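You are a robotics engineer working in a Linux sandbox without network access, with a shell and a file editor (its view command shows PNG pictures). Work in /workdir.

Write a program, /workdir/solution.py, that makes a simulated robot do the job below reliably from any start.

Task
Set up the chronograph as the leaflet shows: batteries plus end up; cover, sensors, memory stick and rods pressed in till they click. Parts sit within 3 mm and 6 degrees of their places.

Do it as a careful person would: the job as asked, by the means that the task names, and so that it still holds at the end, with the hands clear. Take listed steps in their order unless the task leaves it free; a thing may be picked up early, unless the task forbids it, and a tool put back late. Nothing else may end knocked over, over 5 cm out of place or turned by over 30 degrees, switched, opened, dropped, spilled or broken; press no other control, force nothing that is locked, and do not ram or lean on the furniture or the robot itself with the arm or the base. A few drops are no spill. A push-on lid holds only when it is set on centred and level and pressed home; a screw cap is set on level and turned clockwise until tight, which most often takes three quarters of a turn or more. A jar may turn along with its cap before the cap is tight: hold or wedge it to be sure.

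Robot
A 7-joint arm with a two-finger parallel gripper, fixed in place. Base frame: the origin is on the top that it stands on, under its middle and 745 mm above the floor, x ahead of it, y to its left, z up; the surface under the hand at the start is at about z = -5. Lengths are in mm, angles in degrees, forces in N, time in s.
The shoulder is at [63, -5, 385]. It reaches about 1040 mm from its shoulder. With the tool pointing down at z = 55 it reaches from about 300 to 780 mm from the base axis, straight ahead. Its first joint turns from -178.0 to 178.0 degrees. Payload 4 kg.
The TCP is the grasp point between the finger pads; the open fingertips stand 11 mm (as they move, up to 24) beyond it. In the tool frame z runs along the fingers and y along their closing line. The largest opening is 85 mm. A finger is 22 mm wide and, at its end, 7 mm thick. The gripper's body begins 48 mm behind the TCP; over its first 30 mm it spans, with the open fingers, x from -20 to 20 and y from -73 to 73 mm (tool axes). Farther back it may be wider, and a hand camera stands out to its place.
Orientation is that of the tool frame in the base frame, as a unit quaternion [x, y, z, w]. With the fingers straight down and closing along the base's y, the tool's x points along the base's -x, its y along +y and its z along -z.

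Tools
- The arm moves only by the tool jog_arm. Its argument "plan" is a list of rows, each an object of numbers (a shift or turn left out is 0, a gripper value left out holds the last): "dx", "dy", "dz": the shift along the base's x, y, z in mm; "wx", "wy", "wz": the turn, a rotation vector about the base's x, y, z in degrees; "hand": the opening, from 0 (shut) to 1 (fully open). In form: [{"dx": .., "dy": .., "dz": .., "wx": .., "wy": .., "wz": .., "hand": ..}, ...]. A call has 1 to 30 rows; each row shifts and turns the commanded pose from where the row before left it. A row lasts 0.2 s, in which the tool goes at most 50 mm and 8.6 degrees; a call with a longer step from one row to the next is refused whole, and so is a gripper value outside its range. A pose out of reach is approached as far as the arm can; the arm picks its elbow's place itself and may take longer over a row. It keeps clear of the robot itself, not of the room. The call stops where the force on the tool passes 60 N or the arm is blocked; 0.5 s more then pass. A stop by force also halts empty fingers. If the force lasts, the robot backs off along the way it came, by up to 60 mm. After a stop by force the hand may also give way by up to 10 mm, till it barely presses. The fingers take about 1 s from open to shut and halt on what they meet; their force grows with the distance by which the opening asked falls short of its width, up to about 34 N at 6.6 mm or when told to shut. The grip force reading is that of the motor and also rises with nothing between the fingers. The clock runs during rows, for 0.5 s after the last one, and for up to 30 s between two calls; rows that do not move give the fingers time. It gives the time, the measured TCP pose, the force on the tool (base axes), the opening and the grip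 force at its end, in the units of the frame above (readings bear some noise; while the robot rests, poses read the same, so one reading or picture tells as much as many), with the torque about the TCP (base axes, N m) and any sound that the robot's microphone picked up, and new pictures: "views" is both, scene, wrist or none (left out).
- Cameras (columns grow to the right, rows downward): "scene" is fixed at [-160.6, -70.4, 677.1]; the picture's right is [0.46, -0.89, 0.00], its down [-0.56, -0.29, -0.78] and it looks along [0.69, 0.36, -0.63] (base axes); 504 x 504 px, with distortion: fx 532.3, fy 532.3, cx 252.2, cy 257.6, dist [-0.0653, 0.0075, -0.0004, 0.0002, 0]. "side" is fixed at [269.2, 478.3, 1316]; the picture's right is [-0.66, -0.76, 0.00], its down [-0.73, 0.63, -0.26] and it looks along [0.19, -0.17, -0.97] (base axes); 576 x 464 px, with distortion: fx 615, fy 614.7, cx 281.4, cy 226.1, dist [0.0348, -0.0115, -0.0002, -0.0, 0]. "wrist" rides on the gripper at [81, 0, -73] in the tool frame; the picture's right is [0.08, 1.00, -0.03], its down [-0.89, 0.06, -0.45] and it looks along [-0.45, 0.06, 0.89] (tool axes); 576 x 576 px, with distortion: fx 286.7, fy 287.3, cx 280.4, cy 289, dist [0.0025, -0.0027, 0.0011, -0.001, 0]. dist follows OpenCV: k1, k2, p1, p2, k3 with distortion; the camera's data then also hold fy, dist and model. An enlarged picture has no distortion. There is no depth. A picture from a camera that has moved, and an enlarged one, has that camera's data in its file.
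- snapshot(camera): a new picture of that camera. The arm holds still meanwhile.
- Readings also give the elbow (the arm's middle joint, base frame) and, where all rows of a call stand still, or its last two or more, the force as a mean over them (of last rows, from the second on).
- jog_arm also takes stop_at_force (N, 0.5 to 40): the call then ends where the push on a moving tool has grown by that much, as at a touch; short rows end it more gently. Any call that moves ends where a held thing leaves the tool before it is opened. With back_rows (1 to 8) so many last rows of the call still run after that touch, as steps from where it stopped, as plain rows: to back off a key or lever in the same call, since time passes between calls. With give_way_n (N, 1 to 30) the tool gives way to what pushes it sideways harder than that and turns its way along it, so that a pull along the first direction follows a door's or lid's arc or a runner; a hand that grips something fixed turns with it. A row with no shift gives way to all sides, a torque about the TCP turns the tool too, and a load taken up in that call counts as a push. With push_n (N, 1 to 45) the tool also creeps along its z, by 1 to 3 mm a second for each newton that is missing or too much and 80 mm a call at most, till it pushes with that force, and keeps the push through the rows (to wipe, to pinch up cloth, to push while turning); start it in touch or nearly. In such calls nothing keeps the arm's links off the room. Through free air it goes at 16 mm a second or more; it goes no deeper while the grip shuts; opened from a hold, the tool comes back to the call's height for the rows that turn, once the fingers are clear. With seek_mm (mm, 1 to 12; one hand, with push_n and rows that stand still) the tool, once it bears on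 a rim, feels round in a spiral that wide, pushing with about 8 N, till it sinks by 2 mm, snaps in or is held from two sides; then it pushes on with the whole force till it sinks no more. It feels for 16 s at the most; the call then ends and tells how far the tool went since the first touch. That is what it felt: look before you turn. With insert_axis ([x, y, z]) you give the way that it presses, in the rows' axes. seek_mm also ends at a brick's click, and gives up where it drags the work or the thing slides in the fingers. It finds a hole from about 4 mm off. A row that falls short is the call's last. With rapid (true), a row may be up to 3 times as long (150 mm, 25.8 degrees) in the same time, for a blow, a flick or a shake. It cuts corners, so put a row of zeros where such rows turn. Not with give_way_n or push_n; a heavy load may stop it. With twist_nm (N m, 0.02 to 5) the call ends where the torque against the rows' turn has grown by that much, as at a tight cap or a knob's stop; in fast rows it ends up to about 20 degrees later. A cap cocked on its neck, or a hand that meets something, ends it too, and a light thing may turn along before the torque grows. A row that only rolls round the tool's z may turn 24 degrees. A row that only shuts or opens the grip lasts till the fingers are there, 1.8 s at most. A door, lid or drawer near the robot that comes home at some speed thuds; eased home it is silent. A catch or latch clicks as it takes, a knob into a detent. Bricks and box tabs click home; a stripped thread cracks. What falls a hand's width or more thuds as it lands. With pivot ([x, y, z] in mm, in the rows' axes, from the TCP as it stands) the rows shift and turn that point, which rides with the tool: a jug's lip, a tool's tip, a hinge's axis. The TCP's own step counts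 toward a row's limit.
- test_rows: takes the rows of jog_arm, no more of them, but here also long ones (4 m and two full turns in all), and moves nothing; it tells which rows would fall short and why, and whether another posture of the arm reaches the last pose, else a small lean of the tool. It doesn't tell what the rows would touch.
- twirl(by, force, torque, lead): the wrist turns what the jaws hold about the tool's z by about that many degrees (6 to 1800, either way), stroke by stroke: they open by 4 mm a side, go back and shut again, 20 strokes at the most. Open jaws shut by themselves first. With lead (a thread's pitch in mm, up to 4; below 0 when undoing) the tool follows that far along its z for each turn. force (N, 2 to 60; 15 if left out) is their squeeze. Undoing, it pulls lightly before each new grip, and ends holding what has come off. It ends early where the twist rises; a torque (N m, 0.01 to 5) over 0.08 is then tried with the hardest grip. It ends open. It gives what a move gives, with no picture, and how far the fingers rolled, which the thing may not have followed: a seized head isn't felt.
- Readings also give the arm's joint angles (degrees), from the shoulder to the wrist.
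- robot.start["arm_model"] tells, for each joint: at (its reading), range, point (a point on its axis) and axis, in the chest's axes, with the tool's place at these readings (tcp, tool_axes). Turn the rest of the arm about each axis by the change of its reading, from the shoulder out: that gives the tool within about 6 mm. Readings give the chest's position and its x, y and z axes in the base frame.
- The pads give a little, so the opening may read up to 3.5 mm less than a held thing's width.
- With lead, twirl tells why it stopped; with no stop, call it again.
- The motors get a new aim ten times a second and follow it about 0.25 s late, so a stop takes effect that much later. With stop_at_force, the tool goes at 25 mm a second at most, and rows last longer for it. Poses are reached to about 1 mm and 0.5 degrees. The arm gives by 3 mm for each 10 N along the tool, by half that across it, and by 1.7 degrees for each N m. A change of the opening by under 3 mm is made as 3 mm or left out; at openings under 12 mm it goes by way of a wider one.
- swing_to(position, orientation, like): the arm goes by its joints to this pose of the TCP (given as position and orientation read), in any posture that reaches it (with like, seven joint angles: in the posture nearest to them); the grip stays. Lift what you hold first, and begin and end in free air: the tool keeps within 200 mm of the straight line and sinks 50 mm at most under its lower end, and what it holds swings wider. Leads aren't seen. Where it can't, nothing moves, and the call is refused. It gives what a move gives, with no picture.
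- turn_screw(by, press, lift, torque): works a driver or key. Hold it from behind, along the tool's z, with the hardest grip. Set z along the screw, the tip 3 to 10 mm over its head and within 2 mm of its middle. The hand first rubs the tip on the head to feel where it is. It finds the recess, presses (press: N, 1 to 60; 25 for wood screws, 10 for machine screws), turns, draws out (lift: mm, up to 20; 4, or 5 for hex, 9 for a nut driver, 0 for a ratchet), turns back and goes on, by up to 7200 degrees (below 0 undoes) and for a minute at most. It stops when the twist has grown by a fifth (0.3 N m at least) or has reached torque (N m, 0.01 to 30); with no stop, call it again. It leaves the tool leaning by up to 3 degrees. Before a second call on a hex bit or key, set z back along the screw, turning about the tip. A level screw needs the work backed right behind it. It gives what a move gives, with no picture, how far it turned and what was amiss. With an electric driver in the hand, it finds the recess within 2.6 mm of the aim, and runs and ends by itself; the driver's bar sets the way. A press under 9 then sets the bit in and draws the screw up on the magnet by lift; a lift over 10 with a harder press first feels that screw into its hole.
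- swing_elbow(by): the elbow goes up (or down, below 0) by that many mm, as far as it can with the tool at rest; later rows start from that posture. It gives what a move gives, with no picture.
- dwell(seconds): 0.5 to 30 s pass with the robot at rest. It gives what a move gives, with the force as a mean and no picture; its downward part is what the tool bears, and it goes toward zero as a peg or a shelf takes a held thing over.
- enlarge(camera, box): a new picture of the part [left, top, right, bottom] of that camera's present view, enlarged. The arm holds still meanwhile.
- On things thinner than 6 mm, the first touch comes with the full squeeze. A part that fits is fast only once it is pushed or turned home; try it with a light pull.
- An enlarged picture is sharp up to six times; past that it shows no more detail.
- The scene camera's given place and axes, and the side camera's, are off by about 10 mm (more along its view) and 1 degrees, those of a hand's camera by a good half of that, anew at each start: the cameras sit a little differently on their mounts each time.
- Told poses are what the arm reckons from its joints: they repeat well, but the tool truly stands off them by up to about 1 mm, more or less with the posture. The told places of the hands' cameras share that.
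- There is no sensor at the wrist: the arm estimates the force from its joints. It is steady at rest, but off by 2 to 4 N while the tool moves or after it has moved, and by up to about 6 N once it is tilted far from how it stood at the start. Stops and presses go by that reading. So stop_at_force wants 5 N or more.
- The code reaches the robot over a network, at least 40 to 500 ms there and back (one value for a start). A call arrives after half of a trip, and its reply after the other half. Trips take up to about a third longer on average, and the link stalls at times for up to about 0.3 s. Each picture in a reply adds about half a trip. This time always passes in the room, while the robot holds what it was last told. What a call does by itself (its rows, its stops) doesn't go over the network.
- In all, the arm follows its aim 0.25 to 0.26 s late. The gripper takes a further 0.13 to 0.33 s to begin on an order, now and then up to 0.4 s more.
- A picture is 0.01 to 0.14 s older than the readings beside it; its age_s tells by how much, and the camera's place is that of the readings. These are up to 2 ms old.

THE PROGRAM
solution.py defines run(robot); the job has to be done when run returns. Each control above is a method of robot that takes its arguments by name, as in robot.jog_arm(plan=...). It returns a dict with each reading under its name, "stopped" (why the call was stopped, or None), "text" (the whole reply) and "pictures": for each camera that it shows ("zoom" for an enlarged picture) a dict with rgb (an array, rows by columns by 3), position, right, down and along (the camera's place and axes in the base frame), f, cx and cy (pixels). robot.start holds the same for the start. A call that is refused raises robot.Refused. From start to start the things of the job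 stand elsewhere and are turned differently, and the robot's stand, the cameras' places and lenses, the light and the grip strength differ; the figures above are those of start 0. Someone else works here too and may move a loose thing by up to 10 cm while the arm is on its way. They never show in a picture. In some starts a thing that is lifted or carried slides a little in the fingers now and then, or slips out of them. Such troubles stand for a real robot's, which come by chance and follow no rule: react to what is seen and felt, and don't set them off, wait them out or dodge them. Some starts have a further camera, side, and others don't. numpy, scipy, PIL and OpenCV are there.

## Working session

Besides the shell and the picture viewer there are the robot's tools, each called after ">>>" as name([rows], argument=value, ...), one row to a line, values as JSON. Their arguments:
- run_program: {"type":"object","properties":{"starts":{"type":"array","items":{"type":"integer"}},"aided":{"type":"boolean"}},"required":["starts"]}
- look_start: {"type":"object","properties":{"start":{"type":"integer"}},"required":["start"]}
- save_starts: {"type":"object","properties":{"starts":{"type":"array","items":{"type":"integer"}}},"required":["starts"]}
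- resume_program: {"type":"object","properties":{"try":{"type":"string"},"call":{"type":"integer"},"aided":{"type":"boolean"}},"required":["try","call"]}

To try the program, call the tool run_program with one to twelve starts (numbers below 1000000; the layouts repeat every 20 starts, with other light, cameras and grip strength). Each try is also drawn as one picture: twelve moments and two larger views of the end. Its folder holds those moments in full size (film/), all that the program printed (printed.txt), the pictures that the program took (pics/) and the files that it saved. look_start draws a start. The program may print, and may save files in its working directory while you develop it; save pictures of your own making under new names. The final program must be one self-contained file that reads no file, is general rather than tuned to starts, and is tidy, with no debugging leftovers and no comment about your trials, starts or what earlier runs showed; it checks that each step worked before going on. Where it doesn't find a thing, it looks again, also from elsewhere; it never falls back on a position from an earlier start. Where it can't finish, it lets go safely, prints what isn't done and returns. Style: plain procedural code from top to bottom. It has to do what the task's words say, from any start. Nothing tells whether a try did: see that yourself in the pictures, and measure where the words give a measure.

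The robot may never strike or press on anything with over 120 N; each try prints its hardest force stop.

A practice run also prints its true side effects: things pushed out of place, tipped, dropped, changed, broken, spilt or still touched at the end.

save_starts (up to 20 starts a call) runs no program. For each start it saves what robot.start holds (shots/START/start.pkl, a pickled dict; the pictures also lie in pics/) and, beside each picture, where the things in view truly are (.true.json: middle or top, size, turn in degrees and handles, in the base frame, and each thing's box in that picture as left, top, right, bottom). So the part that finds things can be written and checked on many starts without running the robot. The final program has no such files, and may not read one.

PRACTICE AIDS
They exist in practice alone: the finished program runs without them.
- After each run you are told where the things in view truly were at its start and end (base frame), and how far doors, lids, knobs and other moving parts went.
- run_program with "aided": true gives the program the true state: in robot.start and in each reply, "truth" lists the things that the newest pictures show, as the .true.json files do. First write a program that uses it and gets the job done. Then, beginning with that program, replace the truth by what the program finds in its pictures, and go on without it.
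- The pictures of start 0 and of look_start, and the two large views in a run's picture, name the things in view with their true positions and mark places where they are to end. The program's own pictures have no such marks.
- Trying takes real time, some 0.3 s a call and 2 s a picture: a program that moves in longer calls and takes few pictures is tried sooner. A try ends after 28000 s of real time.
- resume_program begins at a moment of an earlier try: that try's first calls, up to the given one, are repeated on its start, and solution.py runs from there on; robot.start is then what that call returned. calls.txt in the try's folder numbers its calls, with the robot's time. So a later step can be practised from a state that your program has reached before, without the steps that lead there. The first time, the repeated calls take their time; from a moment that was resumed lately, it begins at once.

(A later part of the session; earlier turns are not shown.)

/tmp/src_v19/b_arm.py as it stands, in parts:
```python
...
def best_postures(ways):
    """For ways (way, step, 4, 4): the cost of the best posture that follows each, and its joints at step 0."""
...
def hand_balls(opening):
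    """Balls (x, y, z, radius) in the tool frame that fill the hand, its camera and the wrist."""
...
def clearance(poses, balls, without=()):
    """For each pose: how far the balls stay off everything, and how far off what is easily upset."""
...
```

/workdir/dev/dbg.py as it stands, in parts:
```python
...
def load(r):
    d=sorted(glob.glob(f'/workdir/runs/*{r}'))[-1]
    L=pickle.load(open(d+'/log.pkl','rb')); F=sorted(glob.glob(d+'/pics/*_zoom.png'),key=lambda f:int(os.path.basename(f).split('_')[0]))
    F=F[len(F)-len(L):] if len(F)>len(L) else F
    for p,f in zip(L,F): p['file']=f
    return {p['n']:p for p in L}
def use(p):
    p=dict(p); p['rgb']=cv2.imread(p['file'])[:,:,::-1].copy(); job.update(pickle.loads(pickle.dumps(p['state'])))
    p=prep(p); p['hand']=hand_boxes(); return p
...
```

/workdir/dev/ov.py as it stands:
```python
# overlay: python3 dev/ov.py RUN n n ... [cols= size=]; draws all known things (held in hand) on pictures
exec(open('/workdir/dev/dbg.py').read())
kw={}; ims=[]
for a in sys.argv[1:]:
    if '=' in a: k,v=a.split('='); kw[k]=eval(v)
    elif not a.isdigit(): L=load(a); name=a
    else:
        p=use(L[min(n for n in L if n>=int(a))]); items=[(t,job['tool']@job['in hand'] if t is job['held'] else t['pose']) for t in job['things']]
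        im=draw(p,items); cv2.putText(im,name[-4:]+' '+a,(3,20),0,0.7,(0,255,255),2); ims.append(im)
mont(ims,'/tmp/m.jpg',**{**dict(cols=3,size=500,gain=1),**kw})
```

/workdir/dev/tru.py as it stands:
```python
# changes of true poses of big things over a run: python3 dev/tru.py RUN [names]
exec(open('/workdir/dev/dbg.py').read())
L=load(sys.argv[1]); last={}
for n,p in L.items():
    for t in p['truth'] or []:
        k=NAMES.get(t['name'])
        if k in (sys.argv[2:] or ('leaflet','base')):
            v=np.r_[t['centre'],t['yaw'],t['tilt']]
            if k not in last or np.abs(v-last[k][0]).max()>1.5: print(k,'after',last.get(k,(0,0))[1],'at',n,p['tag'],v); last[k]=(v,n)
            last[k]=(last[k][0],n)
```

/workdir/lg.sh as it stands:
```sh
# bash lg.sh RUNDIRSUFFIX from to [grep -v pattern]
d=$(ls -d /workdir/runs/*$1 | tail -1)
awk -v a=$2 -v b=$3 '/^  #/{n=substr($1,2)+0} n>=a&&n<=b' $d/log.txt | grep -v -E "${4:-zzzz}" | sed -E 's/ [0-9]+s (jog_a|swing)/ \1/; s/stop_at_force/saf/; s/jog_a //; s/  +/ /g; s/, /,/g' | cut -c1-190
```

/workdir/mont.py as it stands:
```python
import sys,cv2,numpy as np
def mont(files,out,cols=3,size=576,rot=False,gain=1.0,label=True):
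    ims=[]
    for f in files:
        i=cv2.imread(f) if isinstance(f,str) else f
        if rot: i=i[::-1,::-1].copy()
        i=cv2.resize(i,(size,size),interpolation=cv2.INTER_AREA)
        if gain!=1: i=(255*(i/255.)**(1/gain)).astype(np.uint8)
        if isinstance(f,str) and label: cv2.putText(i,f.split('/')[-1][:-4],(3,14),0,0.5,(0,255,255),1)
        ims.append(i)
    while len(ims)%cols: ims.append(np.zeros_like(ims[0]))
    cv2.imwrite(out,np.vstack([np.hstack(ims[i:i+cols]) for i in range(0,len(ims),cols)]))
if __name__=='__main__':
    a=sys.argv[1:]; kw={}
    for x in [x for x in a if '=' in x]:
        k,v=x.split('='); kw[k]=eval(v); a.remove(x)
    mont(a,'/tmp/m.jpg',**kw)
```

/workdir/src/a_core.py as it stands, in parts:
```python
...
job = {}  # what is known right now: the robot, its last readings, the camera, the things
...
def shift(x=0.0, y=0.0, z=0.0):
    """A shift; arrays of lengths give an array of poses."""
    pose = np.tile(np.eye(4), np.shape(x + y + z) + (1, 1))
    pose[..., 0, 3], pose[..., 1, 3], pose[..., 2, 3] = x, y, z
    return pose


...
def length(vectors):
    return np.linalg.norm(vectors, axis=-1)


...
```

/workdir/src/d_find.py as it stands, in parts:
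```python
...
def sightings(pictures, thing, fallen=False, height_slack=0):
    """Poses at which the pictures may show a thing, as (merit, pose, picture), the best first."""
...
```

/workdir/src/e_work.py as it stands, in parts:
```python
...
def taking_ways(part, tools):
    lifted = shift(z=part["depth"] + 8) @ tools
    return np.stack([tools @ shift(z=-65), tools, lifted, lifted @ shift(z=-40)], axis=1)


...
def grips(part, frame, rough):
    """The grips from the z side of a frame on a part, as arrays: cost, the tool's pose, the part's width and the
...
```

>>> run_program(starts=[34,35,36,37], aided=true)

```text
start 34: the program ran to its end; ended at 2524 s after 994 calls; force stops 0; side effects: cg cover was dropped, not set down; picture: runs/022_start34/film.png
truly, at the start (base frame, mm): chronograph base middle [321.0, 184.0, 20.0], turned -15.0 degrees; battery middle [609.0, 250.0, 25.0], turned -94.0 degrees; battery middle [769.0, 247.0, 25.0], turned -169.0 degrees; battery middle [776.0, -101.0, 25.0], turned 31.0 degrees; light screen middle [521.0, 180.0, 7.0], turned -10.0 degrees; light screen middle [608.0, 126.0, 7.0], turned 7.0 degrees; green sensor middle [683.0, -87.0, 15.0], turned -62.0 degrees; red sensor middle [835.0, 109.0, 15.0], turned -17.0 degrees; battery cover middle [462.0, 286.0, 15.0], turned 2.0 degrees; memory stick middle [745.0, -3.0, 35.0], turned -9.0 degrees; screen rod middle [689.0, 7.0, 78.0], turned 175.0 degrees; screen rod middle [699.0, 63.0, 78.0], turned 117.0 degrees; screen rod middle [709.0, 119.0, 78.0], turned -82.0 degrees; screen rod middle [719.0, 174.0, 78.0], turned -43.0 degrees; chronograph leaflet middle [558.0, 427.0, 131.0], turned -13.0 degrees
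truly, at the end (base frame, mm): chronograph base middle [321.0, 184.0, 20.0], turned -15.0 degrees; battery middle [357.0, 198.0, 38.0], turned 151.0 degrees; battery middle [298.0, 213.0, 38.0], turned -139.0 degrees; battery middle [328.0, 205.0, 38.0], turned 46.0 degrees; light screen middle [511.0, 185.0, 7.0], turned -17.0 degrees; light screen middle [674.0, 109.0, 7.0], turned -14.0 degrees; green sensor middle [207.0, 214.0, 39.0], turned -15.0 degrees; red sensor middle [436.0, 154.0, 39.0], turned -15.0 degrees; battery cover middle [327.0, 206.0, 52.0], turned -14.0 degrees; memory stick middle [368.0, 140.0, 48.0], turned 165.0 degrees; screen rod middle [446.0, 192.0, 87.0], turned 54.0 degrees; screen rod middle [426.0, 116.0, 87.0], turned 83.0 degrees; screen rod middle [217.0, 252.0, 87.0], turned -22.0 degrees; screen rod middle [197.0, 176.0, 87.0], turned -90.0 degrees; chronograph leaflet middle [558.0, 427.0, 131.0], turned -13.0 degrees; red paddle middle [121.0, 238.0, 5.0], turned -14.0 degrees
truly, parts that move: blind slat turns from -2 (shut) to 82 (open) degrees: 0 at the start, 0 to 0 on the way, 0 at the end
failed screen
failed screen
The chronograph is set up.

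start 35: the program ran to its end; ended at 1782 s after 888 calls; force stops 0; side effects: none; picture: runs/022_start35/film.png
truly, at the start (base frame, mm): chronograph base middle [290.0, 135.0, 16.0], turned -87.0 degrees; battery middle [200.0, -368.0, 21.0], turned -30.0 degrees; battery middle [162.0, 31.0, 21.0], turned 120.0 degrees; battery middle [219.0, -399.0, 21.0], turned 131.0 degrees; light screen middle [468.0, -248.0, 2.0], turned -167.0 degrees; light screen middle [336.0, -118.0, 2.0], turned 16.0 degrees; green sensor middle [421.0, -368.0, 10.0], turned 134.0 degrees; red sensor middle [186.0, -39.0, 10.0], turned -45.0 degrees; battery cover middle [403.0, -12.0, 11.0], turned -120.0 degrees; memory stick middle [199.0, -313.0, 32.0], turned 98.0 degrees; screen rod middle [191.0, -255.0, 76.0], turned -105.0 degrees; screen rod middle [248.0, -247.0, 76.0], turned 17.0 degrees; screen rod middle [306.0, -239.0, 76.0], turned 140.0 degrees; screen rod middle [364.0, -230.0, 76.0], turned -73.0 degrees; chronograph leaflet middle [580.0, -1.0, 118.0], turned -83.0 degrees; chronograph parts block middle [281.0, -272.0, 7.0], turned -82.0 degrees
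truly, at the end (base frame, mm): chronograph base middle [290.0, 135.0, 16.0], turned -87.0 degrees; battery middle [313.0, 137.0, 34.0], turned 67.0 degrees; battery middle [316.0, 105.0, 34.0], turned 92.0 degrees; battery middle [311.0, 168.0, 34.0], turned -142.0 degrees; light screen middle [282.0, 257.0, 152.0], turned -87.0 degrees; light screen middle [297.0, 13.0, 152.0], turned 93.0 degrees; green sensor middle [283.0, 257.0, 35.0], turned -87.0 degrees; red sensor middle [297.0, 14.0, 35.0], turned -87.0 degrees; battery cover middle [313.0, 137.0, 49.0], turned 93.0 degrees; memory stick middle [262.0, 75.0, 44.0], turned -86.0 degrees; screen rod middle [257.0, 11.0, 85.0], turned -15.0 degrees; screen rod middle [338.0, 16.0, 85.0], turned 43.0 degrees; screen rod middle [243.0, 254.0, 85.0], turned -124.0 degrees; screen rod middle [323.0, 259.0, 85.0], turned 31.0 degrees; chronograph leaflet middle [580.0, -1.0, 118.0], turned -83.0 degrees; reducer ring middle [340.0, 347.0, 4.0], turned -176.0 degrees
truly, parts that move: blind slat turns from -2 (shut) to 82 (open) degrees: 0 at the start, 0 to 0 on the way, 0 at the end
The chronograph is set up.

start 36: the program ran to its end; ended at 5707 s after 2160 calls; force stops 0; side effects: none; picture: runs/022_start36/film.png
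truly, at the start (base frame, mm): chronograph base middle [327.0, 288.0, 14.0], turned -1.0 degrees; battery middle [746.0, 389.0, 19.0], turned 154.0 degrees; battery middle [504.0, 261.0, 19.0], turned 119.0 degrees; battery middle [766.0, 84.0, 19.0], turned -166.0 degrees; light screen middle [531.0, 369.0, 0.0], turned 176.0 degrees; light screen middle [590.0, 222.0, 0.0], turned -15.0 degrees; green sensor middle [816.0, 151.0, 8.0], turned -144.0 degrees; red sensor middle [850.0, 368.0, 8.0], turned -98.0 degrees; battery cover middle [398.0, 410.0, 9.0], turned 134.0 degrees; memory stick middle [736.0, 165.0, 29.0], turned -178.0 degrees; screen rod middle [678.0, 164.0, 72.0], turned -140.0 degrees; screen rod middle [676.0, 221.0, 72.0], turned -68.0 degrees; screen rod middle [674.0, 278.0, 72.0], turned 47.0 degrees; screen rod middle [673.0, 334.0, 72.0], turned 83.0 degrees
truly, at the end (base frame, mm): 
truly, parts that move: blind slat turns from -2 (shut) to 82 (open) degrees: 0 at the start, 0 to 0 on the way, 0 at the end
failed rod
failed rod
failed rod
failed screen
The chronograph is set up.

start 37: the program ran to its end; ended at 2641 s after 1154 calls; force stops 0; side effects: none; picture: runs/022_start37/film.png
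truly, at the start (base frame, mm): chronograph base middle [197.0, 290.0, 10.0], turned -3.0 degrees; battery middle [734.0, 362.0, 15.0], turned 14.0 degrees; battery middle [509.0, 411.0, 15.0], turned -168.0 degrees; battery middle [751.0, 279.0, 15.0], turned -99.0 degrees; light screen middle [418.0, 347.0, -3.0], turned -6.0 degrees; light screen middle [309.0, 399.0, -3.0], turned -119.0 degrees; green sensor middle [638.0, 387.0, 5.0], turned -158.0 degrees; red sensor middle [773.0, 241.0, 5.0], turned 48.0 degrees; battery cover middle [295.0, 180.0, 5.0], turned 19.0 degrees; memory stick middle [637.0, 133.0, 24.0], turned -142.0 degrees; screen rod middle [594.0, 100.0, 66.0], turned -174.0 degrees; screen rod middle [561.0, 143.0, 66.0], turned 61.0 degrees; screen rod middle [528.0, 185.0, 66.0], turned 33.0 degrees; screen rod middle [495.0, 228.0, 66.0], turned 172.0 degrees; chronograph leaflet middle [386.0, 571.0, 113.0], turned 0.0 degrees; chronograph parts block middle [566.0, 180.0, 2.0], turned 38.0 degrees
truly, at the end (base frame, mm): chronograph base middle [197.0, 290.0, 10.0], turned -3.0 degrees; battery middle [169.0, 313.0, 27.0], turned 147.0 degrees; battery middle [227.0, 310.0, 27.0], turned 87.0 degrees; battery middle [199.0, 311.0, 27.0], turned 158.0 degrees; light screen middle [85.0, 296.0, 133.0], turned -3.0 degrees; light screen middle [310.0, 284.0, 136.0], turned -3.0 degrees; green sensor middle [85.0, 296.0, 28.0], turned 177.0 degrees; red sensor middle [310.0, 284.0, 28.0], turned 177.0 degrees; battery cover middle [198.0, 311.0, 41.0], turned -3.0 degrees; memory stick middle [250.0, 258.0, 36.0], turned 177.0 degrees; screen rod middle [133.0, -48.0, -4.0], turned -159.0 degrees; screen rod middle [87.0, 333.0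, 73.0], turned -172.0 degrees; screen rod middle [308.0, 247.0, 73.0], turned 72.0 degrees; screen rod middle [312.0, 321.0, 73.0], turned 176.0 degrees; chronograph leaflet middle [386.0, 571.0, 113.0], turned 0.0 degrees; red paddle middle [34.0, 174.0, -5.0], turned -41.0 degrees
truly, parts that move: blind slat turns from -2 (shut) to 82 (open) degrees: 0 at the start, 0 to 0 on the way, 0 at the end
failed rod
The chronograph is set up.
```

```bash
cd /workdir; bash sd.sh 022 700
```

```text
--- 022_start34: The chronograph is set up.
|bat#101(1.9) .32 L#115.43 up(0,0,1)f0 |bat#115(1.9) .32 P1 .45 OK
|bat#144(1.8) .34 !DROP battery [464 233 98] L#163.0 L#171.49 up(0,0,1)f0 |bat#171(1.9) .48 P2 .43 OK
|cov#200(1.9) .37 !DROP cover [327 206 126 ] L#219.17 up(0,-1,0.1)f59 L#225.36 up(0,0,1)f37 P24 OK
|gre#237(2.6) .54 !DROP green sensor [674 -81 8 L#259.45 up(0,0,1)f0 |gre#259(2.7) .5 P34 OK
|red#295(3.4) .53 !DROP red sensor [810 109 237 L#316.43 up(0,0,-1)f0 L#322.37 up(0,0,-1)f0 |red#322(27.4) .42 !put_aside 48 !put_aside 48 [ref1 nor0] L#350.38 up(0,0,-1)f0 |red#350(23.5) .42 !put_aside 48 #364 STOP the held thing left the tool !put_aside 48 L#371.0 L#381.41 up(-1,0,0)f0 |red#381(23.6) .45 !put_aside 48 [ref3 nor1] L#413.47 up(0,0,1)f0 |red#413(1.7) .52 P30 OK
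|sti#450(3.8) .51 !DROP stick [718 -3 227 ] L#478.01 L#502.37 up(0,1,0)f0 |sti#502(12.0) .45 #516 STOP the held thing left the tool [ref0 nor1] L#524.0 L#532.36 up(0,1,0)f0 |sti#532(11.0) .42 OK
|rod#596(1.7) .36 !DROP rod [440 294 160] L#624.27 up(0,0,1)f0 L#630.26 up(0,0,1)f0 |rod#630(1.7) .31 L#639.34 up(0,0,1)f0 |rod#639(1.7) .31 P32 OK
|rod#705(1.7) .32 !DROP rod [632 84 152] L#732.42 up(-1,0,0)f25 |rod#732(18.1) .55 !put_aside 48 L#752.47 up(-1,0,0)f0 |rod#752(9.0) .52 s !insert faile s !insert faile s !insert faile s !insert faile !put_aside 48 L#823.27 up(-1,0,0)f0 L#829.34 up(-1,0,0.1)f-5 |rod#829(32.6) .25 L#838.29 up(-1,0,0)f0 |rod#838(32.2) .24 !put_aside 48 L#858.5 up(-1,0,0)f0 L#864.49 up(-1,0,0)f0 |rod#864(9.3) .56 s !insert faile P34 OK
|scr#919(2.1) .0 L#928.57 up(0,0,1)f0 L#934.6 up(0,0,1)f0 |scr#934() L#940.57 up(0,0,1)f0 |scr#940() L#946.6 up(0,0,1)f0 |scr#946() L#952.55 up(0,0,1)f0 |scr#952() L#958.59 up(0,0,1)f0 !MOUNT FAILED
|scr#958() L#964.57 up(0,0,1)f0 |scr#964() L#970.6 up(0,0,1)f0 |scr#970() L#976.57 up(0,0,1)f0 |scr#976() L#982.6 up(0,0,1)f0 |scr#982() L#988.57 up(0,0,1)f0 !MOUNT FAILED
|bat(2.2) .41 P2 .48 |rod(2.8) .36 P33 |rod(1.7) .33 P26 real 1780 cpu 263
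--- 022_start35: The chronograph is set up.
|bat#64(5.6) .43 #73 STOP the held thing left the tool [ref0 nor1] L#79.52 up(0,0,1)f0 |bat#79(5.3) .44 P0 .46 OK
|bat#108(1.9) .42 !DROP battery [ 204 -377 119] L#128.44 up(-1,0,0)f0 L#134.46 up(-1,0,0)f0 |bat#134(26.7) .41 !put_aside 48 L#155.39 up(-1,0,-0)f0 |bat#155(18.1) .33 !put_aside 48 L#176.37 up(-1,0,0)f0 |bat#176(23.7) .35 !put_aside 48 [ref4 nor1] L#211.53 up(0,0,1)f0 |bat#211(1.9) .39 P0 .48 OK
|bat#239(1.8) .22 L#252.45 up(0,0,1)f1 |bat#252(1.9) .33 P0 .45 OK
|sti#374(5.0) .52 !DROP stick [ 201 -328 149 ] |sti#392(5.0) .36 P42X P41X !NOT SEATED s |sti#444(3.2) .11 L#461.63 up(0,0,1)f38 |sti#461(3.2) .54 s P15 OK
|rod#496(3.3) .41 !DROP rod [ 183 -256 148] L#524.06 L#530.05 L#536.26 up(0,0,1)f25 L#542.27 up(0,0,1)f25 |rod#542(3.2) .32 P35 OK
|rod#609(1.7) .33 !DROP rod [374 82 177] L#636.08 L#642.45 up(0,0,1)f0 L#648.45 up(0,0,1)f2 |rod#648(1.7) .42 P33 OK
|rod#684(1.7) .32 !DROP rod [432 -48 149] L#712.13 L#718.14 L#724.14 L#748.04 L#754.1 L#760.08 L#790.32 up(0,0,1)f0 |rod#790(1.7) .33 P26 OK
|cov(2.1) .52 P32 |gre(1.7) .5 |red(5.7) .46 P29 |rod(1.9) .36 P28 |scr(3.2) .63 P0 .58 |scr(1.7) .66 P0 .52 real 1248 cpu 175
--- 022_start36: The chronograph is set up.
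|bat#127(1.7) .42 !DROP battery [684 75 156] L#149.14 L#160.35 up(-1,0,0)f0 |bat#160(18.1) .38 !put_aside 48 L#181.36 up(-1,0,0)f0 |bat#181(23.4) .34 !put_aside 48 L#210.45 up(0,0,1)f-0 |bat#210(1.7) .39 P0 .48 OK
|cov#269(2.1) .46 !DROP cover [375 375 99] L#288.54 up(0,1,0)f0 |cov#288(25.8) .65 !put_aside 48 L#314.71 up(-1,0,0)f-0 |cov#314(10.7) .65 [ref3 nor1] s P31 OK
|gre#359(2.8) .57 !DROP green sensor [801 145 1 L#380.49 up(0,0,1)f0 |gre#380(2.8) .55 P20 OK
|sti#450(4.8) .47 !DROP stick [720 160 189] L#478.49 up(0,0,1)f25 |sti#478(4.8) .44 OK
|rod#502(1.7) .34 !DROP rod [649 344 135] |rod#520(1.7) .04 |rod#527(1.7) .14 !grasp failed L#550.48 up(-1,0,0)f25 L#556.48 up(-1,0,0)f25 |rod#556(19.1) .46 !put_aside 48 L#579.41 up(-1,0,0)f0 |rod#579(8.7) .54 s !insert faile s !insert faile s P36 OK
|rod#648(1.7) .35 !DROP rod [573 350 147] L#675.3 up(0,0,1)f0 L#681.13 L#687.11 L#693.11 L#717.13 L#723.06 L#729.13 L#761.11 L#767.21 up(-1,0,-0)f31 L#773.2 up(-1,0,0)f28 L#780.16 up(0,0,1)f16 L#790.16 up(0,0.1,1)f28 L#823.11 L#829.18 up(-1,0,0)f29 L#835.27 up(-1,0,-0)f27 |rod#835() L#841.22 up(-1,0,0.1)f23 L#847.21 up(-1,0,0)f28 L#855.09 L#861.22 up(-1,0,0)f28 L#867.25 up(-1,0,0.1)f18 |rod#867(33.5) .17 !grasp failed L#882.26 up(-1,0,0)f30 L#888.16 up(0.1,0,1)f32 L#896.27 up(-1,0,0.1)f24 |rod#896(29.5) .17 !grasp failed L#911.27 up(-1,0,0)f30 L#917.16 up(-1,0,0)f26 L#925.2 up(-1,0,0.1)f24 L#931.18 up(-1,0,0)f29 L#937.19 up(-1,0,0.1)f25 L#943.2 up(-1,0,0.1)f24 L#949.15 L#973.21 up(0,0,1)f0 L
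|rod#1105(1.7) .35 !DROP rod [634 237 145] L#1132.17 up(-1,0,0)f29 L#1138.18 up(-1,0,0.1)f24 L#1144.08 L#1150.07 L#1174.07 L#1180.29 up(0,0,1)f2 L#1186.22 up(0,0,1)f1 L#1192.43 up(0,0,1)f2 L#1198.08 L#1229.13 L#1235.11 L#1241.1 L#1273.15 L#1279.09 L#1285.11 !MOUNT FAILED
|rod#1285(1.7) .33 !DROP rod [461 316 151] #1299 STOP the held thing left the tool L#1313.19 up(-1,0,0)f0 L#1319.1 L#1325.26 up(0,0,1)f37 L#1331.09 L#1337.03 L#1361.07 L#1367.07 L#1373.2 up(0,0,1)f1 L#1379.09 L#1411.12 L#1417.08 L#1423.05 L#1455.14 L#1461.23 up(0,0,1)f0 L#1467.12 L#1473.06 !MOUNT FAILED
|scr#1473(1.7) .34 !DROP screen [507 374 62] L#1492.57 up(0.3,0,0.9)f1 L#1498.52 up(-0.3,0,0.9)f0 |scr#1498(1.9) .56 P2 .3 .32 .26 .36 OK
|scr#1535(1.7) .06 L#1544.56 up(0,0,1)f0 |scr#1544(1.7) .57 !grasp failed L#1559.56 up(0,0,1)f0 |scr#1559(1.7) .58 !grasp failed L#1574.56 up(0,0,1)f0 |scr#1574(1.7) .6 !grasp failed L#1589.6 up(0,0,1)f0 |scr#1589(1.7) .57 !insert faile !insert faile #1626 STOP the held thing left the tool !insert faile L#1634.65 up(-0.6,0,0.8)f1 L#1640.16 up(-1,0,0)f25 L#1648.24 up(-1,0,0.2)f23 L#1654.13 L#1660.1 L#1666.14 L#1690.67 up(-0.6,0,0.8)f0 L#1696.15 L#1702.68 up(0.6,0,0.8)f1 L#1708.68 up(-0.6,0,0.8)f0 |scr#1708(4.2) .56 #1715 STOP the held thing left the tool !grasp failed L#1724.63 up(0,0,1)f0 |scr#1724(26.9) .56 #1731 STOP the held thing left the tool !grasp failed L#1739.59 up(0,0,1)f0 |scr#173
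|bat(3.3) .46 P0 .47 |bat(1.8) .46 P1 .48 |red(6.8) .64 P18 real 4039 cpu 643
--- 022_start37: The chronograph is set up.
|bat#60(2.8) .31 L#69.51 up(0,0,1)f0 |bat#69(2.8) .31 P1 .49 OK
|bat#98(3.1) .5 !DROP battery [227 327 139] L#118.0 L#126.43 up(-1,0,0)f0 |bat#126(22.8) .31 L#135.33 up(-1,0,0)f0 |bat#135(22.8) .31 !put_aside 48 L#157.2 up(-1,0,0)f0 L#165.38 up(-1,0,0)f0 |bat#165(18.1) .39 !put_aside 48 L#186.39 up(-1,0,0)f0 |bat#186(23.8) .37 !put_aside 48 L#213.46 up(0,0,1)f0 |bat#213(1.8) .39 P1 .47 OK
|bat#241(1.9) .38 !DROP battery [287 352 92] L#260.0 L#268.46 up(-1,0,0.3)f1 |bat#268(24.3) .56 !put_aside 48 L#294.44 up(0,0,1)f0 |bat#294(1.9) .39 P1 .46 OK
|cov#322(2.1) .59 !DROP cover [280 216 73] L#341.63 up(0,0,-1)f-0 L#347.68 up(0,0,-1)f-0 |cov#347(24.8) .65 !put_aside 48 L#369.66 up(-1,0,0)f0 |cov#369(10.9) .64 s P35 OK
|sti#476(3.1) .49 !DROP stick [665 152 133] L#506.39 up(0,1,0)f0 |sti#506(18.1) .44 !put_aside 48 L#526.37 up(0,1,0)f0 |sti#526(23.9) .39 !put_aside 48 L#552.45 up(0,0,1)f0 |sti#552(1.8) .47 s P12 OK
|rod#587(2.5) .37 !DROP rod [556 91 174] L#616.04 L#623.09 L#629.08 L#653.12 L#659.08 L#665.16 up(-1,0,-0)f-1 L#671.13 L#702.1 L#709.07 L#715.1 L#747.08 L#753.17 up(-1,0,0)f26 L#759.17 up(-1,0,0.1)f45 L#765.11 !MOUNT FAILED
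|rod#797(1.7) .01 L#815.08 L#821.41 up(0,-0.1,1)f4 L#827.44 up(0,-0.1,1)f4 |rod#827(2.0) .37 OK
|rod#850(1.7) .36 !DROP rod [351 310 142] L#879.32 up(0,0,1)f3 L#885.15 L#891.18 up(-1,0,0)f35 L#897.06 L#903.07 L#929.05 L#935.14 L#941.08 L#973.42 up(0,0,1)f0 |rod#973(1.7) .39 P11 OK
|scr#1003(2.2) .61 P16X P20X !NOT SEATED s |scr#1046(2.7) .2 P16X P19X !NOT SEATED s |scr#1086(2.7) .2 |scr#1093(2.7) .19 P0 .39 OK
|gre(1.8) .47 s P19 |red(2.8) .53 P32 |rod(2.0) .36 P14 |scr(1.8) .66 P1 .45 real 1828 cpu 249
```

```bash
cd /workdir; python3 dev/tru.py 022_start34 block | cut -c1-120; python3 dev/tru.py 022_start36 block base leaflet| cut -c1-120 | head; bash lg.sh 022_start34 760 782 'swing|pic|saf=12|first' | cut -c1-150;  python3 dev/ov.py 022_start34 766 932 022_start36 675 677 679 839 1186 1192 cols=4 size=400
```

```text
block after 0 at 38 look_at/search [732.  85.  12. -10.   0.]
block after 841 at 854 look_at/pin_down [746.  81.  12. -14.   0.]
base after 0 at 4 survey/take_stock/run [327. 288.  14.  -1.   0.]
leaflet after 0 at 33 views_of_base/take_stock [502. 573. 125.   0.   0.]
block after 0 at 39 look_at/search [704. 249.   5.   2.   0.]
base after 291 at 302 check_in_hand/put_aside [327. 286.  14.  -2.   0.]
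block after 1711 at 1720 look_at/pin_down [711. 250.   5.   4.   0.]
block after 1727 at 1735 look_at/pin_down [713. 250.   5.   5.   0.]
block after 1742 at 1750 look_at/pin_down [717. 255.   5.   5.   0.]
block after 1757 at 1771 look_at/pin_down [773. 264.   5.  12.   0.]
 #760 saf=35 d=[0.0,0.0,8.0] -> [557.6,-37.2,33.4] F [0.7,-2.2,0.5] w 12.0
 #761 d=[14.2,24.4,28.3] -> [571.5,-12.4,61.6] F [0.6,-0.9,0.4] w 12.0
in_hand rod 0.63 [-5.59 0.52 0.65 0.12 6.8 -0.43] 13.9
in_hand rod 0.81 [-0.05 -0.01 -0.04 -0.01 0. 0.1 ] 0.1
base 0.8 [-0.46 0.1 0. 0. 0. 0.05]
 #769 saf=12 d=[-24.3,13.6,-21.0] -> [469.2,178.9,152.3] F [-0.8,-2.8,1.2] w 12.0
 #770 saf=12 d=[0.2,-0.1,-7.2] -> [469.4,178.6,144.6] F [1.5,-3.7,1.7] w 12.0
 #771 saf=12 d=[-0.0,0.2,-3.5] -> [470.2,178.7,142.8] F [2.0,-3.2,6.5] w 12.0
creep err [ 0.85 -0.06 1.7 -0.02 0.36 -0.14] rim 24.7
 #772 saf=7 d=[-0.8,0.1,-36.4] -> [469.9,178.8,142.8] F [2.5,-2.6,2.8] w 12.0 stopped in row 4: touch
touch [ 0.55 0.04 28.38 -0.08 0.54 -0.11]
seek [ 3.15 -0.16 27.18 0.49 0.36 2.48]
!! insert failed
 #774 d=[0.0,0.0,9.5] -> [470.5,178.0,148.3] F [0.3,-2.4,0.1] w 12.0
 #775 d=[24.4,-12.7,21.6] -> [494.5,164.4,169.4] F [0.1,-3.3,0.8] w 12.0
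in_hand rod 0.84 [-0.21 -0.11 -0.28 -0.18 -1.89 0.9 ] 2.9
base 0.84 [ 0.06 0.11 0. 0. 0. -0.02]
 #780 saf=12 d=[-24.6,13.9,-20.7] -> [469.1,179.6,151.7] F [1.2,-2.4,0.9] w 12.0
 #781 saf=12 d=[-0.8,-0.6,-6.0] -> [468.6,179.0,145.2] F [0.4,-2.9,1.4] w 12.0
 #782 saf=12 d=[-0.3,0.0,-3.5] -> [468.3,178.8,143.0] F [0.9,-3.3,4.3] w 12.0
creep err [-0.01 -0.24 1.32 0.01 0.13 0.3 ] rim 24.7
```

View /tmp/m.jpg

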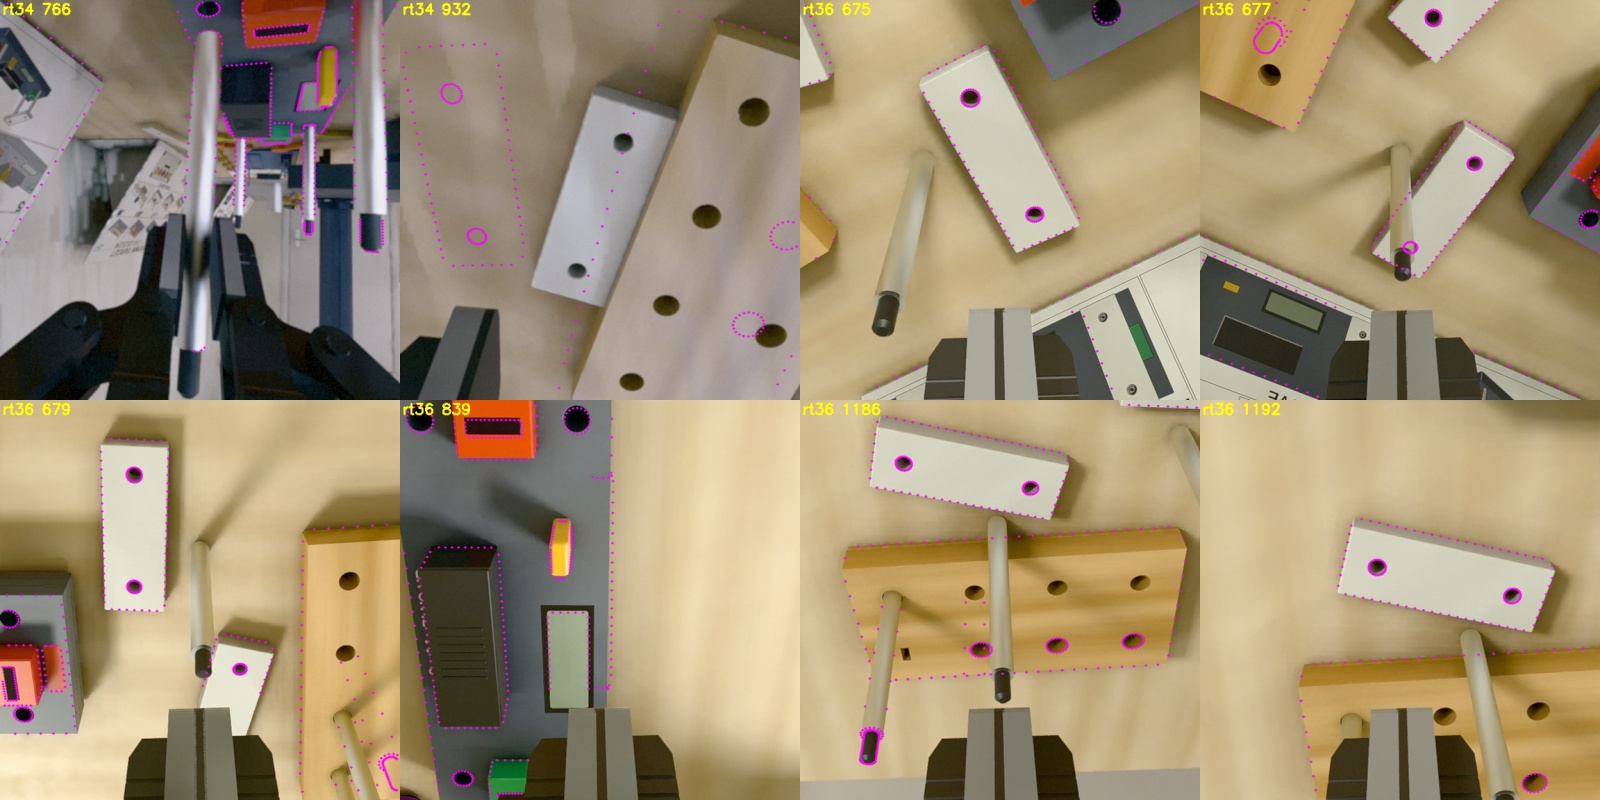

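```bash
cd /workdir && cat > /tmp/a.py <<'E'
exec(open('/workdir/dev/dbg.py').read())
L=load('022_start36')
P=[use(L[n]) for n in (677,679,681)]; part=[t for t in job['things'] if t['kind']=='rod' and t['lost']][0]
print([(round(float(m),2),p[:3,3].round().tolist(),round(p[2,2])) for m,p,_ in sightings(P,part,True)][:12])
for r,n in (('022_start35',157),('022_start37',167)):
    L=load(r); p=use(L[min(k for k in L if k>=n)]); part=[t for t in job['things'] if t['pose'][2,2]<.4 and t['kind']=='battery'][0]
    c,T,w,o=grips(part,shift(),False); W=taking_ways(part,T)
    print(r,part['pose'].round(2).tolist(),job['table']); print(c,T[:,2,:3].round(2).tolist()); print(best_postures(W)[0],clearance(W,hand_balls(o[0]),[part])[0].min(1))
for r in ('022_start34','022_start36','021_start33'):
    L=load(r); o=[]
    for n,p in L.items():
        s=p['state']
        if s['held'] and s['held']['kind']=='rod' and s['plan']['direct'] and abs(s['in hand'][2,2])<.85 and p['tag'].startswith('check'):
            b=s['tool']@s['in hand']; t=min([t for t in p['truth'] if t['name']=='screen rod'],key=lambda t:length(t['centre']-b[:3,3]))
            if n-1 in L and L[n-1]['tag'].startswith('check_base'): continue
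            o.append('%d%s %s t%.0f/%d'%(n,p['tag'][6],(t['centre']-b[:3,3]).round().astype(int).tolist(),np.degrees(np.arccos(b[2,2])),t['tilt']))
    print(r,' | '.join(o[:14]))
E
python3 /tmp/a.py;  bash lg.sh 022_start34 838 853 'pic|first' | cut -c1-150
```

```text
[(0.41, [705.0, 159.0, 23.0], 0), (0.34, [383.0, 276.0, 36.0], 0), (0.32, [765.0, 351.0, 23.0], 0), (0.15, [686.0, 213.0, 23.0], 0), (0.14, [567.0, 196.0, -2.0], 0), (0.1, [759.0, 336.0, 23.0], 0), (0.09, [483.0, 328.0, 68.0], 1), (0.08, [667.0, 287.0, 92.0], 1)]
022_start35 [[-0.0, -0.54, -0.84, 434.42], [-0.01, -0.84, 0.54, -125.84], [-1.0, 0.01, -0.0, 2.49], [0.0, 0.0, 0.0, 1.0]] -5.251593901414866
[10.11 11.61  9.14 10.64  8.16  9.66  9.34 10.84 10.57 12.07 10.57 12.07  9.34 10.84  8.16  9.66  9.14 10.64 10.11 11.61] [[0.57, 0.01, -0.82], [0.57, 0.01, -0.82], [0.64, 0.01, -0.77], [0.64, 0.01, -0.77], [0.71, 0.01, -0.71], [0.71, 0.01, -0.71], [0.77, 0.01, -0.64], [0.77, 0.01, -0.64], [0.82, 0.01, -0.57], [0.82, 0.01, -0.57], [-0.82, -0.01, -0.57], [-0.82, -0.01, -0.57], [-0.77, -0.01, -0.64], [-0.77, -0.01, -0.64], [-0.71, -0.01, -0.71], [-0.71, -0.01, -0.71], [-0.64, -0.01, -0.77], [-0.64, -0.01, -0.77], [-0.57, -0.01, -0.82], [-0.57, -0.01, -0.82]]
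[inf inf inf inf inf inf inf inf inf inf inf inf inf inf inf inf inf inf inf inf] [  3.47   3.44   3.5    3.48   3.49   3.47   3.43   3.41 -13.92 -13.89 -24.93 -24.95 -19.44 -19.47 -15.97 -16.    -6.82  -6.85   3.23   3.2 ]
022_start37 [[0.0, 0.5, 0.87, 468.39], [-0.0, 0.87, -0.5, 105.7], [-1.0, 0.0, 0.0, -3.05], [0.0, 0.0, 0.0, 1.0]] -9.907061110198072
[10.28 11.78  9.23 10.73  8.23  9.73  9.39 10.89 10.62 12.12 10.62 12.12  9.39 10.89  8.23  9.73  9.23 10.73 10.28 11.78] [[0.57, -0.0, -0.82], [0.57, -0.0, -0.82], [0.64, -0.0, -0.77], [0.64, -0.0, -0.77], [0.71, -0.0, -0.71], [0.71, -0.0, -0.71], [0.77, -0.0, -0.64], [0.77, -0.0, -0.64], [0.82, -0.0, -0.57], [0.82, -0.0, -0.57], [-0.82, 0.0, -0.57], [-0.82, 0.0, -0.57], [-0.77, 0.0, -0.64], [-0.77, 0.0, -0.64], [-0.71, 0.0, -0.71], [-0.71, 0.0, -0.71], [-0.64, 0.0, -0.77], [-0.64, 0.0, -0.77], [-0.57, 0.0, -0.82], [-0.57, 0.0, -0.82]]
[0.6  0.6  0.63 0.63 0.67 0.67 0.75 0.75 1.58 1.58 1.08 1.08 0.26 0.26 0.19 0.19 0.16 0.16 0.14 0.14] [ -28.54  -28.54  -54.32  -54.32  -78.39  -78.39 -100.56 -100.56 -120.68 -120.68 -120.68 -120.68 -100.56 -100.56  -78.39  -78.39  -54.32  -54.32  -28.54  -28.54]
022_start34 762i [0, 0, 1] t90/90 | 766i [5, -3, -4] t1/7 | 767b [4, -2, -4] t1/7 | 777i [4, -2, -4] t1/8 | 778b [4, -2, -4] t2/8 | 789i [3, -2, -3] t1/7 | 790b [3, -2, -6] t2/7 | 800i [3, -1, -5] t1/9 | 801b [4, -1, -5] t1/9 | 813i [0, 3, -4] tnan/8 | 875i [-1, 0, 1] t90/90 | 880i [-6, 7, -2] t1/1 | 881b [-6, 7, -3] t1/1 | 891i [-6, 8, -2] t1/2
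022_start36 592i [0, 0, 0] t90/90 | 597i [14, -4, -2] t1/5 | 598b [14, -4, -2] t0/5 | 609i [15, -5, 0] t1/6 | 610b [5, -1, -2] t10/6 | 621i [5, -1, 0] t1/2 | 622b [3, -1, -1] t1/2
021_start33 602i [2, 1, 0] t90/90 | 607i [-1, 1, -2] tnan/0 | 608b [-1, 1, -2] tnan/0 | 710i [1, -2, 0] t90/90 | 714i [-1, 1, -3] tnan/0 | 715b [0, 1, -2] tnan/0 | 963i [2, 1, 1] t90/90 | 968i [-2, 1, -2] t0/0 | 969b [-2, 1, -2] tnan/0
lie_of rod 0.29 [589.87 104.51 5.21] up [-1. 0. 0.] foot 0.0
== fetch rod (115,38) [32.2,32.8,32.8]
 #839 d=[0,0,0] -> [510.9,172.4,250.6] F [0.5,-2.0,1.6] w 43.7
 #840 swing -> [586.1,69.5,89.3] F [0.3,-0.1,1.1] w 43.7 q [ 17 53 17 89 -20 41 -129]
close_look rod 0.24 [ 0.04 8.63 -0. 0. 0. 2.07]
 #842 saf=12 d=[1.2,8.8,-42.5] -> [586.8,78.5,47.3] F [0.5,-1.6,2.1] w 43.7
 #843 saf=12 d=[0.7,-0.3,-16.5] -> [589.6,78.6,33.7] F [0.2,-2.4,6.4] w 43.7
 #844 saf=12 d=[-2.1,-0.4,-8.9] -> [585.7,78.3,22.0] F [-0.4,0.1,1.5] w 43.7
creep err [-1.81 0.08 -2.81 0.02 0.26 0.09]
 #845 d=[0,0,0] -> [585.8,78.6,23.6] F [-0.9,-0.5,4.7] w 12.0
 #846 saf=35 d=[0.0,0.0,8.0] -> [585.6,78.3,30.6] F [1.3,-1.7,-0.1] w 12.0
 #847 d=[0.2,-0.0,40.0] -> [586.5,78.7,70.2] F [0.0,-2.6,0.2] w 12.0
!! put_aside 48 [-1. 0. 0.] 8.612246747722743
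 #848 swing -> [552.9,-70.5,70.9] F [0.1,-1.5,0.2] w 12.0 q [-9 52 -1 96 2 32 25]
 #849 saf=12 d=[-0.1,0.3,-35.3] -> [552.4,-70.1,35.1] F [0.7,-1.6,0.8] w 12.0
 #850 saf=7 d=[0.4,-0.1,-19.5] -> [553.5,-69.9,23.6] F [0.7,-2.3,0.9] w 12.0 stopped in row 12: touch
touch [ 0.68 0.33 0. 0.03 -0.02 0.44]
 #851 d=[0,0,0] -> [553.4,-69.9,23.5] F [0.6,-2.3,0.3] w 21.2
 #852 d=[-0.1,0.1,60.0] -> [552.5,-70.1,83.9] F [0.0,-1.0,2.2] w 21.2
aside
!! find_again rod
 #853 swing -> [635.8,-120.4,252.1] F [1.1,-1.5,-0.8] w 21.2 q [-12 45 1 68 0 67 12]/tmp/a.py:16: RuntimeWarning: invalid value encountered in arccos
  o.append('%d%s %s t%.0f/%d'%(n,p['tag'][6],(t['centre']-b[:3,3]).round().astype(int).tolist(),np.degrees(np.arccos(b[2,2])),t['tilt']))
```

```bash
cd /workdir && grep -h 'put_aside 48' runs/022_start3[457]/log.txt | cut -c1-50 | tr '\n' ';'; echo; bash lg.sh 022_start35 142 149 'pic|first|saf=12' | cut -c1-130; bash lg.sh 022_start35 185 200 'first|saf=12' | cut -c1-250; bash lg.sh 022_start37 143 151 'pic|first|saf=12' | cut -c1-130; grep -h -A2 'REFUSED' runs/022_start36/log.txt | head -4 | cut -c1-330
```

```text
!! put_aside 48 [1. 0. 0.] 8.520564354249075;!! put_aside 48 [ 0. -0. -1.] 8.520564354249075;!! put_aside 48 [1. 0. 0.] 8.58174952655949;!! put_aside 48 [ 0. -0. -1.] 8.58174952655949;!! put_aside 48 [0. 0. 1.] 0.0;!! put_aside 48 [-1.  0.  0.] 8.640033318669012;!! put_aside 48 [0. 0. 1.] 0.0;!! put_aside 48 [-1.  0.  0.] 8.612246747722743;!! put_aside 48 [-1.  0.  0.] 8.496380908338246;!! put_aside 48 [-1.  0.  0.] 8.666586753888676;!! put_aside 48 [0. 0. 1.] 0.0;!! put_aside 48 [-1.  0.  0.] 8.620117949462168;!! put_aside 48 [-1.  0.  0.] 8.608883394205419;!! put_aside 48 [0. 0. 1.] 0.0;!! put_aside 48 [0. 0. 1.] 0.0;!! put_aside 48 [-1.  0.  0.] 9.91377934672163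;!! put_aside 48 [0. 1. 0.] 8.792236142189816;!! put_aside 48 [0. 0. 1.] 0.0;
 #142 saf=35 d=[0.0,0.0,8.0] -> [225.7,-368.9,31.2] F [-0.1,0.2,-1.8] w 14.7
 #143 d=[-7.7,-11.2,37.6] -> [218.1,-380.3,68.7] F [-0.6,0.0,1.2] w 14.7
!! put_aside 48 [-1. 0. 0.] 8.496380908338246
 #144 swing -> [511.9,-174.0,132.1] F [0.4,-0.9,1.4] w 14.7 q [-38 60 -30 74 22 72 154]
 #145 swing -> [456.8,-140.0,68.8] F [0.8,-0.1,-0.6] w 14.7 q [-40 61 -30 90 26 57 148]
 #146 saf=12 d=[-9.8,6.2,-32.7] -> [446.4,-133.9,36.2] F [0.4,-0.6,0.5] w 14.7
 #147 saf=7 d=[0.6,0.1,-20.1] -> [447.2,-133.7,24.0] F [-1.1,0.0,1.0] w 14.7 stopped in row 12: touch
touch [ 0.24 0.11 -0.1 -0. -0.04 0.23]
 #148 d=[0,0,0] -> [447.2,-133.7,24.0] F [-0.9,-0.2,0.2] w 23.1
 #149 d=[17.2,-10.7,56.5] -> [464.6,-144.4,81.0] F [1.2,1.1,0.4] w 23.1
aside
!! find_again battery
 #185 d=[0,0,0] -> [426.2,-105.0,20.8] F [-0.6,-0.2,2.6] w 14.7
 #186 saf=35 d=[0.0,0.0,8.0] -> [426.2,-105.3,29.2] F [1.5,0.9,0.6] w 14.7
 #187 d=[-14.0,24.6,28.3] -> [412.6,-80.6,57.0] F [2.0,1.2,0.5] w 14.7
 #188 pic check_in_hand/bring
in_hand battery 0.84 [ 0.62 0.06 -0.37 0. 0.09 -0.02] 0.8
!! put_aside 48 [0. 0. 1.] 0.0
 #189 swing -> [451.5,-63.1,207.5] F [1.4,-1.4,-1.0] w 14.7 q [ 24 34 0 132 -98 -45 19]
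 REFUSED swing_to it found no way there; nothing moved [ 8.26 38.55 0.15 128.74 -84.74 1.43 1.85] [453.59 64.68 105.08]
 #190 swing -> [451.3,-62.9,247.6] F [1.6,-1.4,-0.4] w 14.7 q [ 23 27 -1 131 -106 -47 30]
 REFUSED swing_to it found no way there; nothing moved [ 7.86 35.1 -0.35 128.09 -88.49 0.38 7.4 ] [477.42 63.78 131.78]
 #191 swing -> [432.5,-31.7,264.6] F [1.3,-0.3,1.0] w 14.7 q [ 30 24 0 130 -114 -51 34]
 REFUSED swing_to it found no way there; nothing moved [ 5.05 31.41 -0.2 132.9 -89.09 -1.58 13.03] [447.11 28.22 143.33]
!! no route [ 30.4 24.3 -0.4 130.4 -113.9 -50.6 33.6] [ -7.57 57.7 0. 123.19 -83.26 44.95 1.44]
 #192 swing -> [403.7,-29.0,292.7] F [0.5,-0.4,-0.5] w 14.7 q [ 32 18 -2 132 -119 -55 37]
 REFUSED swing_to it found no way there; nothing moved [-27.92 42.12 -33.75 133.61 -38.36 -18.26 -41.82] [483.49 27.55 133.94]
 #193 swing -> [428.2,17.8,125.7] F [1.2,0.6,1.3] w 14.7 q [ -9 40 -30 133 -87 -31 -4]
 #194 swing -> [456.7,121.9,182.8] F [0.1,0.1,-0.4] w 14.7 q [-56 63 -65 134 -55 -13 -47]
 #195 swing -> [423.8,203.6,77.1] F [1.4,1.3,-0.3] w 14.7 q [ -22 69 -32 139 20 -41 -123]
 #196 pic check_in_hand/put_aside
in_hand battery 0.87 [ 0.36 0.01 0.35 0. 0.09 -0.03] 0.5
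 #197 saf=12 d=[12.9,21.6,-25.1] -> [437.1,224.8,51.7] F [-0.5,-0.2,-1.9] w 14.7
 #198 saf=7 d=[-0.6,0.2,-19.8] -> [437.1,224.8,40.6] F [0.9,-0.4,0.2] w 14.7 stopped in row 11: touch
touch [ 0.56 -0.17 0.72 -0.13 -0.23 0.21]
 #199 d=[0,0,0] -> [437.0,224.9,40.5] F [0.8,-0.1,-0.1] w 23.5
 #200 d=[-21.2,-36.8,42.4] -> [416.0,187.9,82.8] F [0.6,1.7,-0.5] w 23.5
aside
!! find_again battery
 #143 saf=35 d=[0.0,0.0,8.0] -> [234.8,461.1,25.1] F [0.3,-0.4,-1.6] w 13.7
 #144 d=[-0.4,-6.9,39.4] -> [234.2,454.1,65.1] F [0.3,1.6,-1.4] w 13.7
!! put_aside 48 [-1. 0. 0.] 8.620117949462168
 #145 swing -> [406.0,89.5,127.4] F [0.0,2.2,-0.2] w 13.7 q [ 8 38 -1 116 -10 34 -31]
 #146 swing -> [468.2,105.0,63.5] F [-1.4,0.2,0.1] w 13.7 q [ 10 51 0 104 -11 34 -30]
 #147 saf=12 d=[-5.8,3.2,-33.9] -> [461.7,108.8,30.7] F [0.0,-0.8,1.7] w 13.7
 #148 saf=7 d=[0.7,-0.6,-21.1] -> [463.0,108.8,17.3] F [-0.6,-1.5,0.4] w 13.7 stopped in row 14: touch
touch [ 0.59 0.58 -0.3 0.08 -0.02 0.2 ]
 #149 d=[0,0,0] -> [463.0,108.8,17.3] F [-0.5,-1.3,-0.2] w 23.2
 #150 d=[9.0,-5.3,59.1] -> [471.3,102.7,76.2] F [-0.9,0.4,-1.7] w 22.8
aside
!! find_again battery
 #151 swing -> [472.0,103.1,116.5] F [-0.6,0.7,-2.8] w 22.8 q [ 10 44 1 103 -11 41 -30]
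   REFUSED swing_to it found no way there; nothing moved [ 32.32  47.54   0.8   98.56 -54.86  24.34   2.63] [500.92 393.95 131.67]
  #327 814s swing -> [506.5, 68.1, 262.9] F [-0.4, -1.2, -4.5] w 36.1 q [ 36  26   1 127 -99 -42  39]
   REFUSED swing_to it found no way there; nothing moved [ 32.02  44.39   0.45  97.76 -59.31  23.84   8.63] [523.15 412.23 173.81]
  #328 816s swing -> [475.7, 88.0, 279.0] F [0.9, -0.5, -0.5] w 36.1 q [  40   23   -2  128 -106  -46   41]
```

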